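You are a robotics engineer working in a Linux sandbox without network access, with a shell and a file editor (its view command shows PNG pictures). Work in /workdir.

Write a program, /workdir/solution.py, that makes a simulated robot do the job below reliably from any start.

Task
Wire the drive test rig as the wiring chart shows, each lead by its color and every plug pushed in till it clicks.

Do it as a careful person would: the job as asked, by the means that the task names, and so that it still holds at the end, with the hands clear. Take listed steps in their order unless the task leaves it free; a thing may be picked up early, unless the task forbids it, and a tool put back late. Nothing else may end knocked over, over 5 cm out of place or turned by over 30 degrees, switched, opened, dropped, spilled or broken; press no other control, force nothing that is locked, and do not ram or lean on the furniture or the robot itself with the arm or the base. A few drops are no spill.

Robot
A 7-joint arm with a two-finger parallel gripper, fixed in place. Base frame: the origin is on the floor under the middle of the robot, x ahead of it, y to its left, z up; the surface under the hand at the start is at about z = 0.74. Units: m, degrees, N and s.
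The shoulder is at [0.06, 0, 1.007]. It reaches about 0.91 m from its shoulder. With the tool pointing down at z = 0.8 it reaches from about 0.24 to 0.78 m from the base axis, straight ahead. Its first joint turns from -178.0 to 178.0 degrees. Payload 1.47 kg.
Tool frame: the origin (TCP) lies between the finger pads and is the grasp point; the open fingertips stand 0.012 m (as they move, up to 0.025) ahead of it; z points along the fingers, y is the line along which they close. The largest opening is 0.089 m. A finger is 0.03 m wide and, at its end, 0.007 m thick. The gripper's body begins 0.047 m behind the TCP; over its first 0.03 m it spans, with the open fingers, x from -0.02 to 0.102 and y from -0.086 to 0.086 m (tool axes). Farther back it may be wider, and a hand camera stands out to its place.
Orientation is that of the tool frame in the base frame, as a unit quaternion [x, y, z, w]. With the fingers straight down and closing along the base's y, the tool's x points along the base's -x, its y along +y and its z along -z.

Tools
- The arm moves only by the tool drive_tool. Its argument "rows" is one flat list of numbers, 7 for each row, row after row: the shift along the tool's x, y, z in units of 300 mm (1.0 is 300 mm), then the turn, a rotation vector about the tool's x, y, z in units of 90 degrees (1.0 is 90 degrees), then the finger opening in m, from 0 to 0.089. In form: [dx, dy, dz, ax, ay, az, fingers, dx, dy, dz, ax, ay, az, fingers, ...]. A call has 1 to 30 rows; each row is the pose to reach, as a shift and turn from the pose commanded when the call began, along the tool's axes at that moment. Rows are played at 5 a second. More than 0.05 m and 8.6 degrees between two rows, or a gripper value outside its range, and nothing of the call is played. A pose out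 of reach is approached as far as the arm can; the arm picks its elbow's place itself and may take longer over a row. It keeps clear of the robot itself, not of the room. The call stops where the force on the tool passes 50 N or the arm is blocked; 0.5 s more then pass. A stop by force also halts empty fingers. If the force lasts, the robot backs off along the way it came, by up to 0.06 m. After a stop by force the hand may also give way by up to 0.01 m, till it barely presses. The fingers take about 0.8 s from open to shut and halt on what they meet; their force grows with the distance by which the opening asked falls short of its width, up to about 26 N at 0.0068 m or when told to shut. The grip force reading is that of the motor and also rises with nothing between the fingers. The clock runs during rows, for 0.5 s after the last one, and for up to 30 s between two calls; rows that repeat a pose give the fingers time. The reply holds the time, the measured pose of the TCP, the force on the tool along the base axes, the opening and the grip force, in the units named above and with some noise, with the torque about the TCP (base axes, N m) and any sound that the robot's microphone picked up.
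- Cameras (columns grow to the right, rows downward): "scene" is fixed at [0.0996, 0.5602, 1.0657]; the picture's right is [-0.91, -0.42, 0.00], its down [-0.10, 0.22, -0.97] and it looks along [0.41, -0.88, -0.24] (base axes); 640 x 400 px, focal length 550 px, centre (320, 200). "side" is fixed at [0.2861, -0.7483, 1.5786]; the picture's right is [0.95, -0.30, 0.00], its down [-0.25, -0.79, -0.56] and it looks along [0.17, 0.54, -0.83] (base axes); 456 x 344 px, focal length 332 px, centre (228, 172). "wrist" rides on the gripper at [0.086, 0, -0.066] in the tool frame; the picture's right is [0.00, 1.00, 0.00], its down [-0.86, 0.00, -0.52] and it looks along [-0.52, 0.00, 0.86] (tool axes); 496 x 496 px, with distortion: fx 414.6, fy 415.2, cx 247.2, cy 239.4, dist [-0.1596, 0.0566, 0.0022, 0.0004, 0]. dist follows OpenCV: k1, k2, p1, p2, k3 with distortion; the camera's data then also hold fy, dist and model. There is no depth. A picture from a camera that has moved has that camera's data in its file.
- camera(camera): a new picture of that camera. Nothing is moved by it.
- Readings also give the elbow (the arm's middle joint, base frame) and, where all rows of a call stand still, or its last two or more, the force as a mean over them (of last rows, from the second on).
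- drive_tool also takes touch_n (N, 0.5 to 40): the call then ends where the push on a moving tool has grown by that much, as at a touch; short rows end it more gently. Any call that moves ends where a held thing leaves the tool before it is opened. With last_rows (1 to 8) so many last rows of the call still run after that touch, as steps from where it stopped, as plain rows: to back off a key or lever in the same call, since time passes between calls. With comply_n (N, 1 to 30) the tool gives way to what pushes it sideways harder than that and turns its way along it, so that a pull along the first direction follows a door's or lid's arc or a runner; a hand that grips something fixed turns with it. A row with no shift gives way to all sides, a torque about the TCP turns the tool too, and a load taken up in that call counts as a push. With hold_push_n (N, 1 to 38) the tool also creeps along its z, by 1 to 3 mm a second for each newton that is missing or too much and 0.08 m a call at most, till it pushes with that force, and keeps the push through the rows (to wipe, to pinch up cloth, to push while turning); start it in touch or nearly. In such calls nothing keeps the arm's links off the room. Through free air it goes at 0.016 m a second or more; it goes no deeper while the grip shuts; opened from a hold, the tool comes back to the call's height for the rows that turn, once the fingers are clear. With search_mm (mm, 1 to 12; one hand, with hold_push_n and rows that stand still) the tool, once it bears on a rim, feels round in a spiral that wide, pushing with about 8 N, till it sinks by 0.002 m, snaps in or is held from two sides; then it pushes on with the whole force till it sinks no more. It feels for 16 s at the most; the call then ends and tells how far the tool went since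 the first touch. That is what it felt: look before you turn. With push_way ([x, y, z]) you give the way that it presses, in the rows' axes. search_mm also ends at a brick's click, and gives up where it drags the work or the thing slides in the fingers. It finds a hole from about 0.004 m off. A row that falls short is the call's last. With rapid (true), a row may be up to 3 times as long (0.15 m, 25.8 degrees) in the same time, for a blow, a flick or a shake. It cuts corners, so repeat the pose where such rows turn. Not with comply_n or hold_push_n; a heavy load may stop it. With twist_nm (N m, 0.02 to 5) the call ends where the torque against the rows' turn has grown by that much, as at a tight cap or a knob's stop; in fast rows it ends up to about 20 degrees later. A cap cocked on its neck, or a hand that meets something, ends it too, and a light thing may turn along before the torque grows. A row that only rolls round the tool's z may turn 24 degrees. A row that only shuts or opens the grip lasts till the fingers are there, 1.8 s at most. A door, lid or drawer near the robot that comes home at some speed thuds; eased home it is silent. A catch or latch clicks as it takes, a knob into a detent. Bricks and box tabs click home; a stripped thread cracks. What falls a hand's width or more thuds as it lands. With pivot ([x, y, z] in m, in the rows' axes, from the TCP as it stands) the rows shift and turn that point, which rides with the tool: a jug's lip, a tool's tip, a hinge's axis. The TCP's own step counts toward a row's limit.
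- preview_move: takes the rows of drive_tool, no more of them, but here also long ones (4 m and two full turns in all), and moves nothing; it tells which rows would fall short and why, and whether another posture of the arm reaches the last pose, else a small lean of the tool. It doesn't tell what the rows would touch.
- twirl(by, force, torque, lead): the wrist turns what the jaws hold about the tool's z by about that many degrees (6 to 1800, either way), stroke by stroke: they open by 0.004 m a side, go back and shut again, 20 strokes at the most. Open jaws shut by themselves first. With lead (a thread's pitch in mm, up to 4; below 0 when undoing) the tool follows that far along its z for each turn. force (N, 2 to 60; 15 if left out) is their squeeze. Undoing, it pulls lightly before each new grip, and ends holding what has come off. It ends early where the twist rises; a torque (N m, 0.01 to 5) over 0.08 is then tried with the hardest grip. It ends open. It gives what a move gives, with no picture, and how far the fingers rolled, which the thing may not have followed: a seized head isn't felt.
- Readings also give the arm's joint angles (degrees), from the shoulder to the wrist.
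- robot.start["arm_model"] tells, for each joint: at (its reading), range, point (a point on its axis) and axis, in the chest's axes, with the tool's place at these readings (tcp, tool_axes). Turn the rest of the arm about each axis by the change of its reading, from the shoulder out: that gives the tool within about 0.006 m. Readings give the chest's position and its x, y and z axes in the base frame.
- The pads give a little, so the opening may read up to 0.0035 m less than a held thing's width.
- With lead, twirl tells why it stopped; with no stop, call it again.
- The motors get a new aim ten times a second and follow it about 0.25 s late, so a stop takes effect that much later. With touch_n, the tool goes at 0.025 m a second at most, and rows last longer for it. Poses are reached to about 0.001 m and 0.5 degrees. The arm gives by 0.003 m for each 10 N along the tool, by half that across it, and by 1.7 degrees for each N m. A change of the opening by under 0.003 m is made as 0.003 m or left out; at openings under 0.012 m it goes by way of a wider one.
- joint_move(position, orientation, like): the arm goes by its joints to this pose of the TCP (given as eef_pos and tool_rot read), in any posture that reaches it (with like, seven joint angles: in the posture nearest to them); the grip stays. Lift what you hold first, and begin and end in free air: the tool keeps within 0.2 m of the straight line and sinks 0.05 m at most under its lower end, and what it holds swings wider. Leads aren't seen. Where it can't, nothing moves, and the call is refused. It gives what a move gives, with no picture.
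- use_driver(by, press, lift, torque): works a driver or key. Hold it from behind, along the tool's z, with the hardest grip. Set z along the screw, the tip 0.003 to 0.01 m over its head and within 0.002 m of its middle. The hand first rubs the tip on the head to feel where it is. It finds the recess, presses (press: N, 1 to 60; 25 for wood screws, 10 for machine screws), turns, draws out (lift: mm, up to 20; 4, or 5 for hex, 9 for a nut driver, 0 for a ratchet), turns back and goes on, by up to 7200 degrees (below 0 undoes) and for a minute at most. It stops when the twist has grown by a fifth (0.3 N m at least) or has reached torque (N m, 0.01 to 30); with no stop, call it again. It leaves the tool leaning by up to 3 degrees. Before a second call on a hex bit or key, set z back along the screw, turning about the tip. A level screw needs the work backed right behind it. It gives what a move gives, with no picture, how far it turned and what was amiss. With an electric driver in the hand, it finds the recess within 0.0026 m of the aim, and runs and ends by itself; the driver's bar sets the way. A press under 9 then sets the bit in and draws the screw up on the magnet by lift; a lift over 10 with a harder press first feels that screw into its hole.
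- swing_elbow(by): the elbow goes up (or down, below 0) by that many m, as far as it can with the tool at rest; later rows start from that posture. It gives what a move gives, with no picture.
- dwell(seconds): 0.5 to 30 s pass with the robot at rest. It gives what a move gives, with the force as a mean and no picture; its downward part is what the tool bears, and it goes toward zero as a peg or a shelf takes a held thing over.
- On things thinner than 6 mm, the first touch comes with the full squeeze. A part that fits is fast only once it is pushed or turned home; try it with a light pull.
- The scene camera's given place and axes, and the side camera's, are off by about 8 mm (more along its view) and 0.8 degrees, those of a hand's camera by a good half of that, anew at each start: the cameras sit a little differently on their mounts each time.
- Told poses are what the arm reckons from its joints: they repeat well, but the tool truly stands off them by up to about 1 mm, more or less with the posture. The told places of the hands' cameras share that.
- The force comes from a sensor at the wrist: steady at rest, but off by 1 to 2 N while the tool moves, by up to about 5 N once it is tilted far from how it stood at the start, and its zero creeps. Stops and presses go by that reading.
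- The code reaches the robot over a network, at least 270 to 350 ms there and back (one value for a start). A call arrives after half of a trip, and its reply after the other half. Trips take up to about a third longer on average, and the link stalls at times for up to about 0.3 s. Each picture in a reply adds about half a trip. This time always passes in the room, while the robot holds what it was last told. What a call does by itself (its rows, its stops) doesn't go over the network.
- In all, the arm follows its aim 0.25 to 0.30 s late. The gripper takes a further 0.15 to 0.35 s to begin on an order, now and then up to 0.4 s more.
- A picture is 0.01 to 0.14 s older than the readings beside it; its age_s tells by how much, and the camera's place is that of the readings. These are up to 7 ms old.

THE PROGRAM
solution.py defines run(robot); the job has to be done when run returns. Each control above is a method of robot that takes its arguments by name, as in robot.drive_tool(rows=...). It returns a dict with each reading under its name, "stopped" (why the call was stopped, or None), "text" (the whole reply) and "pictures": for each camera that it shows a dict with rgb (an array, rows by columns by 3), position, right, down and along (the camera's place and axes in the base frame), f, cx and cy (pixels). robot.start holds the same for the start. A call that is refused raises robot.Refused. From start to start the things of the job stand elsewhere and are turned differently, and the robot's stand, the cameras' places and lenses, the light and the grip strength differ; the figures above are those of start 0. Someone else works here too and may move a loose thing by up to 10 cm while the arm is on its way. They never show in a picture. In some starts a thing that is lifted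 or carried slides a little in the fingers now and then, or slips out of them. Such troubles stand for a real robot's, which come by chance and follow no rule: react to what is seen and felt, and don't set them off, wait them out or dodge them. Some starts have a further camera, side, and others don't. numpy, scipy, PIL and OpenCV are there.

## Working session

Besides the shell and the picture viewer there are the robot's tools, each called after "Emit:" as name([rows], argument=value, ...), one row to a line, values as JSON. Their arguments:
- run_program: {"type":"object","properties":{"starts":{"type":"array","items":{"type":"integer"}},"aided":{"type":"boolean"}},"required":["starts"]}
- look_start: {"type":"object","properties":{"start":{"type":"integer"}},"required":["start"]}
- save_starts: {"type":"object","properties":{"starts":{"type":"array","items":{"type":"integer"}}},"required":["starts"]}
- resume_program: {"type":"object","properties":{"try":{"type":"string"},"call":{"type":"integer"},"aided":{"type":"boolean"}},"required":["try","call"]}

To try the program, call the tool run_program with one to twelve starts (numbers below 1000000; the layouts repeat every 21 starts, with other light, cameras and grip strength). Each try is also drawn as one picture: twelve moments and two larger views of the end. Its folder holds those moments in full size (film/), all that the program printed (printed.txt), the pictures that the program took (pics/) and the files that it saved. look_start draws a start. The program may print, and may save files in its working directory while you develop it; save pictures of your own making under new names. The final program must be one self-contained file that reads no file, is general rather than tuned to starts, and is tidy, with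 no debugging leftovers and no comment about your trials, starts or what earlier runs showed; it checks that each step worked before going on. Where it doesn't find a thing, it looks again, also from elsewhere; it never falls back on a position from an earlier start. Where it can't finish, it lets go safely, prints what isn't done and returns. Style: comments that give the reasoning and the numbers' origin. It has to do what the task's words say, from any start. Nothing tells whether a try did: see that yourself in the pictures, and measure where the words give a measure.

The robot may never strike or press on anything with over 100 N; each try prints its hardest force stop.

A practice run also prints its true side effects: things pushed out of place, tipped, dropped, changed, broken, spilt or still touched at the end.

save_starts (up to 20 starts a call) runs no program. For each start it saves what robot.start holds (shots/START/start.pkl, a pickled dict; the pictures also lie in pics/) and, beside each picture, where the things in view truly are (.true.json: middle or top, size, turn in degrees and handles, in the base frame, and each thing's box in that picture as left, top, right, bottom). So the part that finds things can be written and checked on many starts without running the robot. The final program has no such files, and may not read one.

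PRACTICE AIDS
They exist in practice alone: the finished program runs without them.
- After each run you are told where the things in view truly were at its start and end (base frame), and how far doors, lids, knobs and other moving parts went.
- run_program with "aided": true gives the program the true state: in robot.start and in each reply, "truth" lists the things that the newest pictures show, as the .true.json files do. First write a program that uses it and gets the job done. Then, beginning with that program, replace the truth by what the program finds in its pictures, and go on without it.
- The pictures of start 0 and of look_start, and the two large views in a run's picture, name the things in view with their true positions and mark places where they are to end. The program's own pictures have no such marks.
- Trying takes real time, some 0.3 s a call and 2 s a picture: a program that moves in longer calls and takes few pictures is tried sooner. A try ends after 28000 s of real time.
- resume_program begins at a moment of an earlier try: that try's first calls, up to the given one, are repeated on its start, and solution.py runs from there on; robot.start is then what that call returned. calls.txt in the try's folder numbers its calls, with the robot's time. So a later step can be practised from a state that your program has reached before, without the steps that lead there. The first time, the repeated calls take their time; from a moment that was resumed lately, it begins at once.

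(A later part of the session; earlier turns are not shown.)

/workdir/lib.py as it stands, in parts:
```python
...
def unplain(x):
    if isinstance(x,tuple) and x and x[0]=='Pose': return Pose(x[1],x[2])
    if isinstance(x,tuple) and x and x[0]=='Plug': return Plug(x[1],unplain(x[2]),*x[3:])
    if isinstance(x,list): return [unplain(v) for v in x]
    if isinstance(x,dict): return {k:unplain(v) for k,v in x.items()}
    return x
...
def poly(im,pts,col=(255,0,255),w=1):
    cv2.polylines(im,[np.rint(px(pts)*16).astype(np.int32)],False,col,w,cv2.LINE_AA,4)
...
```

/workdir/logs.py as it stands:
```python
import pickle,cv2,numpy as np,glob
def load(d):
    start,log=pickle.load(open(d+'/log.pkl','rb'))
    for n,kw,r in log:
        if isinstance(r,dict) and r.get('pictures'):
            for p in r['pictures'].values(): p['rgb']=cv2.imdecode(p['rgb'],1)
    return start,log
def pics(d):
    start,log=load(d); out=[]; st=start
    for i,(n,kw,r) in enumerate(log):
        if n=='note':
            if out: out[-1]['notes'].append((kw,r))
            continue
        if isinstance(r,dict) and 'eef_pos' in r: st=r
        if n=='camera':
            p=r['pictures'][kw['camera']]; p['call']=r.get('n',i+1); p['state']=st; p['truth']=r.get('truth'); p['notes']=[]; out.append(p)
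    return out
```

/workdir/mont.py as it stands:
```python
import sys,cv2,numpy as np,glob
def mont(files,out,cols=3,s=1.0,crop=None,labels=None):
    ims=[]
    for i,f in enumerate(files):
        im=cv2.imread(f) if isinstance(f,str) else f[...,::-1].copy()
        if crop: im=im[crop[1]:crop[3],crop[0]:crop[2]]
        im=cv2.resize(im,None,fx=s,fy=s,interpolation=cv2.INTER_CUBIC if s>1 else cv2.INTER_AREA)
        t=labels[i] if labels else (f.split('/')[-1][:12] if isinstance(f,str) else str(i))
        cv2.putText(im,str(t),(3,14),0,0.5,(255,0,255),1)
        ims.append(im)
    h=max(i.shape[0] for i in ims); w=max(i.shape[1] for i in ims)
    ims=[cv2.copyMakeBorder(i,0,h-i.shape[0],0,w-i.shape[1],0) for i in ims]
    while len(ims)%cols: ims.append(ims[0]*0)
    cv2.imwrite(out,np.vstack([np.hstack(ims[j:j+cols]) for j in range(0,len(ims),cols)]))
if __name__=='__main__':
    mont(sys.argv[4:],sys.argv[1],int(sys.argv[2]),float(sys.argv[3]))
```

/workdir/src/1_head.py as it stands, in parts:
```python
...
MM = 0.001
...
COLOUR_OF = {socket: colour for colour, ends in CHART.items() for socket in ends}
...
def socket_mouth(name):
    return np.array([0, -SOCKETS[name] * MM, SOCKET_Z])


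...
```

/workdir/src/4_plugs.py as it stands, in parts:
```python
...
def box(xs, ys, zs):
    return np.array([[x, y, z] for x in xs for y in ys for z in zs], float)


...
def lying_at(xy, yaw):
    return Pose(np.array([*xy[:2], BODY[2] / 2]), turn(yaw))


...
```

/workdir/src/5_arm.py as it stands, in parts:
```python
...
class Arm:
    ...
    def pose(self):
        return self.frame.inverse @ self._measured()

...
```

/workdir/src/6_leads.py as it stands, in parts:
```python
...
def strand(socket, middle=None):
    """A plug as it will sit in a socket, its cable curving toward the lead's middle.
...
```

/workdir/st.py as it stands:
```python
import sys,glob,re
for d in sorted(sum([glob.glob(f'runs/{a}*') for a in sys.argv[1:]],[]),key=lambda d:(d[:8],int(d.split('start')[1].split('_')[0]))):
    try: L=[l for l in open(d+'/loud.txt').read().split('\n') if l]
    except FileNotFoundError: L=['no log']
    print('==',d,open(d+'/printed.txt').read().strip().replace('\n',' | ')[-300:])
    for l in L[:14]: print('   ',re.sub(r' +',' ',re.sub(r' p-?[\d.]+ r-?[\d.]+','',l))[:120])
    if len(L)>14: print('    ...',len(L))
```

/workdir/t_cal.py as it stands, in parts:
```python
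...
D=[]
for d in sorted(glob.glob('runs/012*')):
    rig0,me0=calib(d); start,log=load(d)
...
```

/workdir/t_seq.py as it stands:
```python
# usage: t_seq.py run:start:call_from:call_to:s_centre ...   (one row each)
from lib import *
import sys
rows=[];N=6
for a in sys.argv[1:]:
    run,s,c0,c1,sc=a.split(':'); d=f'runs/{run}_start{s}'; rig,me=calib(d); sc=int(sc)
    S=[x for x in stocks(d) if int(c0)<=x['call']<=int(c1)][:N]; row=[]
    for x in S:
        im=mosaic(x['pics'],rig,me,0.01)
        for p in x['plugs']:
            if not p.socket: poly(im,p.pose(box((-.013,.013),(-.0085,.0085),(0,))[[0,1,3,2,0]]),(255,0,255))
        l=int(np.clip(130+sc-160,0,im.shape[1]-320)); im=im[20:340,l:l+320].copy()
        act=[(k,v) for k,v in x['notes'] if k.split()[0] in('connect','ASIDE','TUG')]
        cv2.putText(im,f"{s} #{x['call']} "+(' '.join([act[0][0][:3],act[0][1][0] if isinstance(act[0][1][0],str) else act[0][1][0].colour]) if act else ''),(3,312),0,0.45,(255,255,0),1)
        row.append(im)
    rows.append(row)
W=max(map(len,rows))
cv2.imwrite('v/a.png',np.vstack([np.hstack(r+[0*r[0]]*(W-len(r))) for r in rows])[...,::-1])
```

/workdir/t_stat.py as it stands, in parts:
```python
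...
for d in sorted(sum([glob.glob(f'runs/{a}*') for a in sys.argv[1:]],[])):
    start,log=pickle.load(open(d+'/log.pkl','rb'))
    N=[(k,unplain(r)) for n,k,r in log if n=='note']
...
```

```bash
cd /workdir && python3 st.py 016; cat runs/016_start0/loud.txt | sed -E 's/ p-?[0-9.]+ r-?[0-9.]+//g; s/ +/ /g' | cut -c1-150 | tail -n +15; grep -E "^(connect|tugged)" runs/016_start0/log.txt | sed -E 's/ p-?[0-9.]+ r-?[0-9.]+//g; s/ +/ /g' | cut -c1-70 | tr '\n' ';'
```

```text
== runs/016_start0 not seated: {'MOTOR DRIVER PWR', 'MOTOR DRIVER B', 'MOTOR B IN'} | wall 1310 cpu 254 calls 908
    #57 BLOCKED BATTERY OUT 4 [-4.81 -0.25 2.31] 0.017
    #60 BLOCKED BATTERY OUT 7 [-4.29 -0.4 -0.46] 0.017
    #61 TROUBLE the plug did not go in
    #130 TUG orange<[ -42.3 -245.1 6.5] y60.0>0.92 <[ -93.7 -324.9 26.3] y58.0> 1.507 [0. 0. 0.] [-45. -15. 0.]
    #236 TROUBLE the fingers shut to 3.3 mm, not on the plug's sides
    #278 TUG orange<[ -69.6 -223.6 6.5] y60.0>0.85 <[-108.6 -282.8 26.3] y54.0> 1.539 [-9.71 7.05 8. ] [-45. 15. 0.]
    #322 MISSING False [orange]
    #337 MISSING True [orange]
    #348 BLOCKED MOTOR DRIVER DATA 4 [-2.59 -0.2 -0.02] 0.017
    #365 MISSING False [orange]
    #380 MISSING True [orange]
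    #405 MISSING False [orange]
    #420 MISSING True [orange]
    #431 BLOCKED MOTOR A IN 4 [-4.37 0.2 0.99] 0.017
    ... 58
== runs/016_start5 not seated: set() | wall 736 cpu 105 calls 468
    #306 BLOCKED BATTERY OUT 4 [-4.63 -0.42 5.14] 0.017
    #309 BLOCKED BATTERY OUT 7 [-6.13 -0.01 2.11] 0.017
    #310 TROUBLE the plug did not go in
    #404 TUG green<[ -40.8 -621.4 6.5] y10.0>0.87 <[ -75.4 -626.6 26.3] y9.0> 0.397 [0. 0. 0.] [-45. -15. 0.]
    #424 TUG green<[ -68.4 -608.2 6.5] y30.0>0.73 <[ -98.3 -626.4 26.3] y34.0> 0.397 [0. 0. 0.] [-45. -15. 0.]
== runs/016_start9 not seated: set() | wall 742 cpu 100 calls 462
    #274 TUG blue<[ -88.5 -379.5 6.5] y30.0>0.69 <[-127.6 -405.5 26.3] y38.0> 0.538 [0. 0. 0.] [-45. -45. 0.]
    #344 TUG yellow<[ -75.9 -577.7 6.5] y-40.0>0.83 <[-102.7 -555.2 26.3] y-40.0> 0.397 [0. 0. 0.] [-45. 15. 0.]
    #418 TUG green<[ -66. -596.1 6.5] y30.0>0.72 <[-117.5 -624.9 26.3] y30.0> 0.598 [0. 0. 0.] [-45. -45. 0.]
== runs/016_start12 not seated: set() | wall 1042 cpu 128 calls 574
    #122 TUG blue<[ -22.5 -426.6 6.5] y-40.0>0.80 <[ -58.5 -396.4 26.3] y-40.0> 0.557 [0. 0. 0.] [-45. 15. 0.]
    #152 BLOCKED CONTROLLER DATA 4 [-3.57 0.27 4.13] 0.017
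    #155 BLOCKED CONTROLLER DATA 7 [-1.25 0.26 0.64] 0.017
    #156 TROUBLE the plug did not go in
    #183 BLOCKED CONTROLLER DATA 4 [-2.04 0.15 0.67] 0.017
    #186 BLOCKED CONTROLLER DATA 7 [ 1.9 0.13 -1.18] 0.017
    #187 TROUBLE the plug did not go in
    #214 BLOCKED CONTROLLER DATA 4 [-2.65 0.38 0.84] 0.017
    #319 BLOCKED CONTROLLER PWR 4 [-16.47 0.09 0.7 ] 0.017
    #322 BLOCKED CONTROLLER PWR 7 [-13.67 0.32 5.39] 0.017
    #323 TROUBLE the plug did not go in
    #342 GONE black<[ -29.4 -205.6 6.5] y-180.0>0.51
    #342 TROUBLE the plug was no longer where it had been seen
    #369 BLOCKED CONTROLLER PWR 4 [-3.71 0.29 3.14] 0.017
    ... 18
#434 BLOCKED MOTOR A IN 7 [-8.6 13.88 -5.74] 0.017
#435 TROUBLE the plug did not go in
#451 MISSING False [orange]
#466 MISSING True [orange]
#466 ASIDE green<[-175.8 -602.2 6.5] y30.0>0.81 <[ -95. -632.2 6.5] y11.3>
#488 MISSING False [orange]
#503 MISSING True [orange]
#528 MISSING False [orange, green]
#543 MISSING True [orange, green]
#568 MISSING False [orange]
#583 MISSING True [orange]
#584 TUG green<[ -88.5 -636.6 6.5] y10.0>0.69 <[-175.9 -681.5 28.9] y34.0> 1.609 [24.87 16.78 0. ] [-45. -60. 0.]
#603 MISSING False [orange]
#618 MISSING True [orange]
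#618 TROUBLE there was no room to pinch the cable
#632 MISSING False [orange]
#647 MISSING True [orange]
#647 TROUBLE there was no room to pinch the cable
#661 MISSING False [orange]
#676 MISSING True [orange]
#676 TROUBLE there was no room to pinch the cable
#690 MISSING False [orange]
#705 MISSING True [orange]
#705 TROUBLE there was no room to pinch the cable
#719 MISSING False [orange]
#734 MISSING True [orange]
#734 TROUBLE there was no room to pinch the cable
#748 MISSING False [orange]
#763 MISSING True [orange]
#763 TROUBLE there was no room to pinch the cable
#777 MISSING False [orange]
#792 MISSING True [orange]
#792 TROUBLE there was no room to pinch the cable
#806 MISSING False [orange]
#821 MISSING True [orange]
#821 TROUBLE there was no room to pinch the cable
#835 MISSING False [orange]
#850 MISSING True [orange]
#850 TROUBLE there was no room to pinch the cable
#864 MISSING False [orange]
#879 MISSING True [orange]
#879 TROUBLE there was no room to pinch the cable
#893 MISSING False [orange]
#908 MISSING True [orange]
connect BATTERY OUT red<[-182.7 -71.4 6.5] y-0.0>0.93;connect CONTROLLER SENS white<[-100.2 -313.6 6.5] y-20.0>0.90;connect GYRO OUT white<[ -69. -398.5 6.5] y-40.0>0.83;connect MOTOR DRIVER PWR orange<[ -42.3 -245.1 6.5] y60.0>0.92;tugged True 0.002;connect POWER HUB 1 black<[ -62.1 -102.7 6.5] y-30.0>0.87;connect CONTROLLER PWR black<[ -68.7 -164.7 6.5] y-30.0>0.88;connect BATTERY OUT red<[-62.1 1. 6.5] y-10.0>0.93;connect POWER HUB IN red<[-148.2 -141.8 6.5] y-60.0>0.89;connect POWER HUB IN red<[-133.5 -166.2 6.5] y-80.0>0.91;connect POWER HUB 2 orange<[ -69.6 -223.6 6.5] y60.0>0.85;tugged True 0.003;connect POWER HUB 2 orange<[-120. -213.6 6.5] y70.0>0.92;connect MOTOR DRIVER DATA blue<[-106.5 -475.6 6.5] y20.0>0.93;connect CONTROLLER DATA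 blue<[ -94.5 -380.3 6.5] y40.0>0.94;connect MOTOR A IN yellow<[ -63. -568.6 6.5] y20.0>0.94;connect MOTOR A IN yellow<[ -57. -572.2 6.5] y20.0>0.94;connect MOTOR DRIVER A yellow<[ -66.9 -514.4 6.5] y30.0>0.90;connect MOTOR B IN green<[ -88.5 -636.6 6.5] y10.0>0.69;tugged True 0.002;connect MOTOR DRIVER B green<[-159.6 -684.6 6.5] y40.0>0.66;connect MOTOR DRIVER B green<[-158.7 -683.9 6.5] y40.0>0.66;connect MOTOR DRIVER B green<[-159.9 -684. 6.5] y40.0>0.66;connect MOTOR DRIVER B green<[-159.6 -684. 6.5] y40.0>0.65;connect MOTOR DRIVER B green<[-159.6 -683.5 6.5] y40.0>0.65;connect MOTOR DRIVER B green<[-158.7 -683.5 6.5] y40.0>0.65;connect MOTOR DRIVER B green<[-158.7 -683.6 6.5] y40.0>0.65;connect MOTOR DRIVER B green<[-159.9 -684.4 6.5] y40.0>0.64;connect MOTOR DRIVER B green<[-159.6 -684.3 6.5] y40.0>0.64;connect MOTOR DRIVER B green<[-160.2 -684.8 6.5] y40.0>0.64;
```

```bash
cd /workdir && for s in 0 5 12; do grep -B1 -E "^push False" runs/016_start$s/log.txt | grep -v "^--" | sed -E 's/ +/ /g; s/t=[0-9.]+ p=\[[^]]*\]//; s/q=\[[^]]*\]//; s/\{.*//; s/; the commanded.*//' | cut -c1-170 | paste - - ; done; grep -h -E "^push True" runs/016_start9/log.txt | sed -E 's/ +/ /g' | cut -c1-120; python3 t_seq.py 016:0:40:250:220 016:0:250:460:300 016:0:460:640:620 016:12:300:520:170
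```

```text
 #57 drive  F=[-14.27, -0.93, 2.94] gap=0.0166  stopped in row 10: it sank and bears again, or is held from two sides	push False [-4.81 -0.25 2.31] <[-18.3 -0.2 69. ] y-0.5 p8.8 r-0.2> [0.007, -0.000, 0.003]
 #60 drive  F=[-7.66, -0.77, 0.07] gap=0.0166  	push False [-4.29 -0.4 -0.46] <[-21.3 -0.4 65.9] y-0.1 p0.5 r-0.0> [0.004, -0.000, 0.000]
 #348 drive  F=[-7.25, 2.48, 1.65] gap=0.017  stopped in row 10: it sank and bears again, or is held from two sides	push False [-2.59 -0.2 -0.02] <[ -19.7 -454.5 63.5] y0.3 p2.9 r0.7> [0.006, -0.000, 0.001]
 #431 drive  F=[-7.25, 1.73, 0.1] gap=0.0166  	push False [-4.37 0.2 0.99] <[ -21.6 -598.9 63.3] y-0.9 p1.4 r0.4> [0.003, 0.001, 0.001]
 #434 drive  F=[-7.74, 0.68, 0.22] gap=0.0166  	push False [-8.6 13.88 -5.74] <[ -26.2 -585.4 56.5] y0.2 p0.5 r0.8> [0.000, 0.006, 0.001]
 #306 drive  F=[-7.41, -1.16, 0.28] gap=0.0171  	push False [-4.63 -0.42 5.14] <[-30.5 -1. 71.5] y0.8 p-19.5 r0.8> [0.005, -0.001, 0.005]
 #309 drive  F=[-7.8, -0.98, 1.97] gap=0.0171  	push False [-6.13 -0.01 2.11] <[-32.2 1.7 68.3] y-0.6 p-19.9 r-4.0> [-0.000, 0.003, -0.004]
 #152 drive  F=[-14.09, -0.8, 3.33] gap=0.0171  stopped in row 10: it sank and bears again, or is held from two sides	push False [-3.57 0.27 4.13] <[ -17.6 -250.7 68. ] y0.2 p10.2 r-0.1> [0.009, 0.000, 0.004]
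 #155 drive  F=[-10.96, -0.76, 1.05] gap=0.0168  stopped in row 10: it sank and bears again, or is held from two sides	push False [-1.25 0.26 0.64] <[ -16.6 -250.7 64.4] y-0.0 p6.7 r-0.1> [0.006, 0.000, 0.000]
 #183 drive  F=[-14.16, -0.98, 2.67] gap=0.0168  stopped in row 10: it sank and bears again, or is held from two sides	push False [-2.04 0.15 0.67] <[ -17. -250.8 64.2] y-0.0 p8.3 r0.0> [0.008, 0.000, 0.001]
 #186 drive  F=[-7.42, -1.2, 1.13] gap=0.0168  stopped in row 10: it sank and bears again, or is held from two sides	push False [ 1.9 0.13 -1.18] <[ -15.4 -250.7 62. ] y-0.0 p1.8 r-0.3> [0.006, 0.000, 0.000]
 #214 drive  F=[-15.51, -1.09, 2.59] gap=0.0168  stopped in row 10: it sank and bears again, or is held from two sides	push False [-2.65 0.38 0.84] <[ -21.1 -250.6 66.9] y-0.0 p-0.5 r-0.1> [0.009, 0.000, 0.001]
 #319 drive  F=[-7.77, -1.2, -0.07] gap=0.0171  	push False [-16.47 0.09 0.7 ] <[ -34.7 -209.5 68.1] y0.0 p1.0 r-3.1> [0.004, 0.001, 0.001]
 #322 drive  F=[-7.97, -1.17, -0.9] gap=0.0168  	push False [-13.67 0.32 5.39] <[ -32.3 -209.2 72.7] y0.2 p0.1 r-3.3> [0.002, 0.002, 0.005]
 #369 drive  F=[-10.54, 0.12, 2.22] gap=0.0168  stopped in row 10: it sank and bears again, or is held from two sides	push False [-3.71 0.29 3.14] <[ -23.9 -210.2 69. ] y-0.4 p-2.1 r-1.3> [0.006, 0.001, 0.004]
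 #372 drive  F=[-7.8, -0.22, 0.21] gap=0.0171  	push False [-3.33 0.17 0.85] <[ -25.5 -210.7 66. ] y-0.0 p-7.0 r-0.5> [0.004, 0.000, 0.001]
 #400 drive  F=[-8.07, -0.62, 1.15] gap=0.0168  	push False [-2.85 0.46 -0.33] <[ -19.8 -210.9 62.2] y-1.0 p3.5 r1.5> [0.004, -0.001, 0.000]
 #428 drive  F=[-12.1, -1.21, 1.4] gap=0.0168  stopped in row 10: it sank and bears again, or is held from two sides	push False [-0.5 0.14 1.05] <[-16.6 -71.7 65.4] y-0.1 p6.8 r-0.4> [0.009, -0.000, 0.002]
push True [ 0.08 -0.25 0.54] <[ -16.2 -152.4 63.8] y0.2 p3.7 r0.4> [0.008, -0.000, 0.001]
push True [-0.03 -0.24 1.33] <[ -16.1 -413.5 63.9] y0.8 p3.6 r-2.2> [0.009, 0.000, 0.001]
push True [ 0.53 -0.24 0.38] <[ -15.8 -210.9 64.2] y0.3 p3.6 r-1.0> [0.008, 0.000, 0.001]
push True [ 1.32 -0.55 1.35] <[ -15.5 -112.1 64.3] y-0.0 p2.9 r-1.3> [0.010, 0.000, 0.001]
push True [ 1.82 -0.72 0.32] <[-15.3 -72.4 63.5] y0.0 p1.8 r-0.6> [0.008, -0.000, 0.001]
push True [ 0.91 -1.35 0.06] <[-16. -1.1 63.2] y0.4 p1.7 r-0.8> [0.009, -0.001, 0.001]
push True [ 0.19 -0.1 1.14] <[ -16.1 -352.4 64.6] y0.4 p3.7 r-0.4> [0.008, -0.000, 0.001]
push True [-0.9 0.29 2.39] <[ -20. -291.2 70.7] y0.4 p-4.2 r0.9> [0.009, -0.000, 0.003]
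push True [ 0.84 -1.32 0.51] <[ -16. -455. 64.6] y0.3 p3.6 r-0.6> [0.011, 0.000, 0.001]
push True [-1.09 0.23 0.26] <[ -17.2 -250.7 63.8] y0.2 p4.5 r-0.3> [0.011, 0.000, 0.001]
push True [-0.15 0.11 0.97] <[ -16.9 -494.2 64.2] y0.2 p4.2 r0.9> [0.008, -0.001, 0.001]
push True [ 1.15 -1.1 1.43] <[ -18.8 -599.7 67.6] y0.3 p-3.9 r-0.9> [0.009, -0.001, 0.002]
push True [ 0.38 -0.33 0.26] <[ -16. -671.7 64.1] y0.1 p4.4 r1.0> [0.008, -0.000, 0.001]
push True [0.01 0.29 0.88] <[ -20.4 -534. 67. ] y0.1 p-5.0 r0.5> [0.008, -0.000, 0.002]
```

View /workdir/v/a.png

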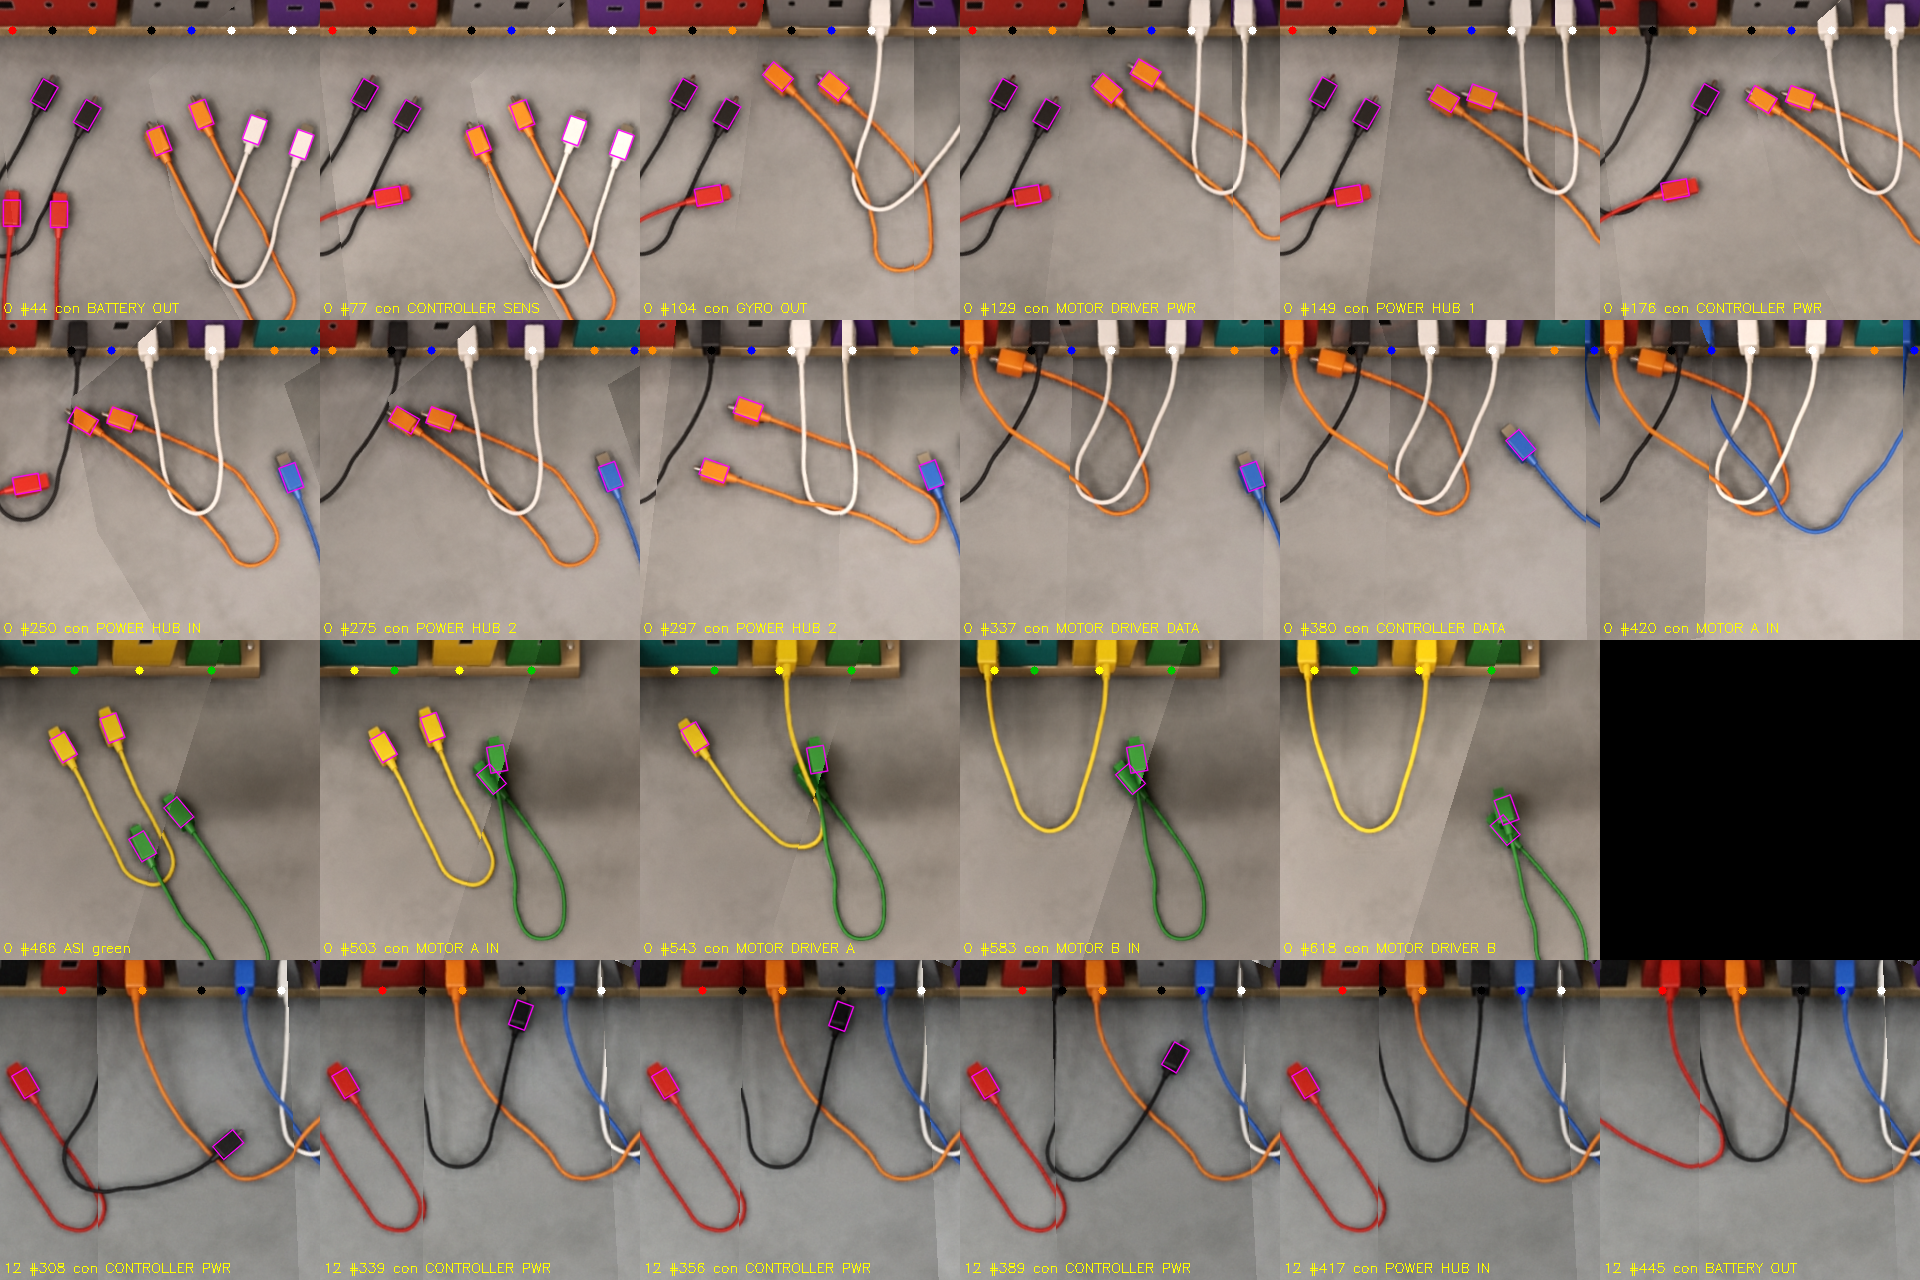

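```bash
cd /workdir && cat > t_mate.py <<'EOF'
from lib import *
import os,sys
D=[]
for d in sorted(glob.glob('runs/012*')+glob.glob('runs/016*')):
    N=[(k,unplain(r)) for n,k,r in pickle.load(open(d+'/log.pkl','rb'))[1] if n=='note']
    prev=None
    for k,r in N:
        if k=='stock':
            cur=r[0]
            if prev and act:
                sock,pl=act; c=pl.colour
                L=[p for p in prev if p.colour==c and not p.socket]; M=[p for p in cur if p.colour==c and not p.socket]
                if len(L)==2 and len(M)==1 and any(p.socket==sock for p in cur):
                    L.sort(key=lambda p:np.linalg.norm(p.pose.at-pl.pose.at))
                    D.append((d[5:],sock,[(p.pose.at,p.pose.yaw,p.cable) for p in L+M]))
            prev=cur; act=None
        if k=='connect': act=r
pickle.dump(D,open('v/mate.pkl','wb')); print(len(D))
ims=[]
for d,sock,(a,b,c) in D[::2][:40]:
    im=np.full((430,930,3),255,np.uint8)
    for (at,yaw,cab),col in ((a,(160,160,160)),(b,(0,0,255)),(c,(255,0,0))):
        poly(im,cab,col,2); poly(im,lying_at(at,yaw)(box((-.013,.013),(-.0085,.0085),(0,))[[0,1,3,2,0]]),col,2)
    st=strand(sock,c[2][-1]); poly(im,st.cable,(0,160,0),2); poly(im,np.array([[0,.13,0],[0,-.8,0]]),(0,0,0))
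    l=int(np.clip(130-(b[0][1]+socket_mouth(sock)[1])/2/MM-150,0,630)); im=im[40:370,l:l+300].copy(); cv2.putText(im,d+' '+COLOUR_OF[sock],(3,320),0,0.5,(0,0,0)); ims.append(cv2.resize(im,None,fx=.8,fy=.8,interpolation=cv2.INTER_AREA))
ims+=[0*ims[0]]*(-len(ims)%8)
cv2.imwrite('v/a.png',np.vstack([np.hstack(ims[i:i+8]) for i in range(0,len(ims),8)])[...,::-1])
EOF
python3 t_mate.py
```

```text
81
```

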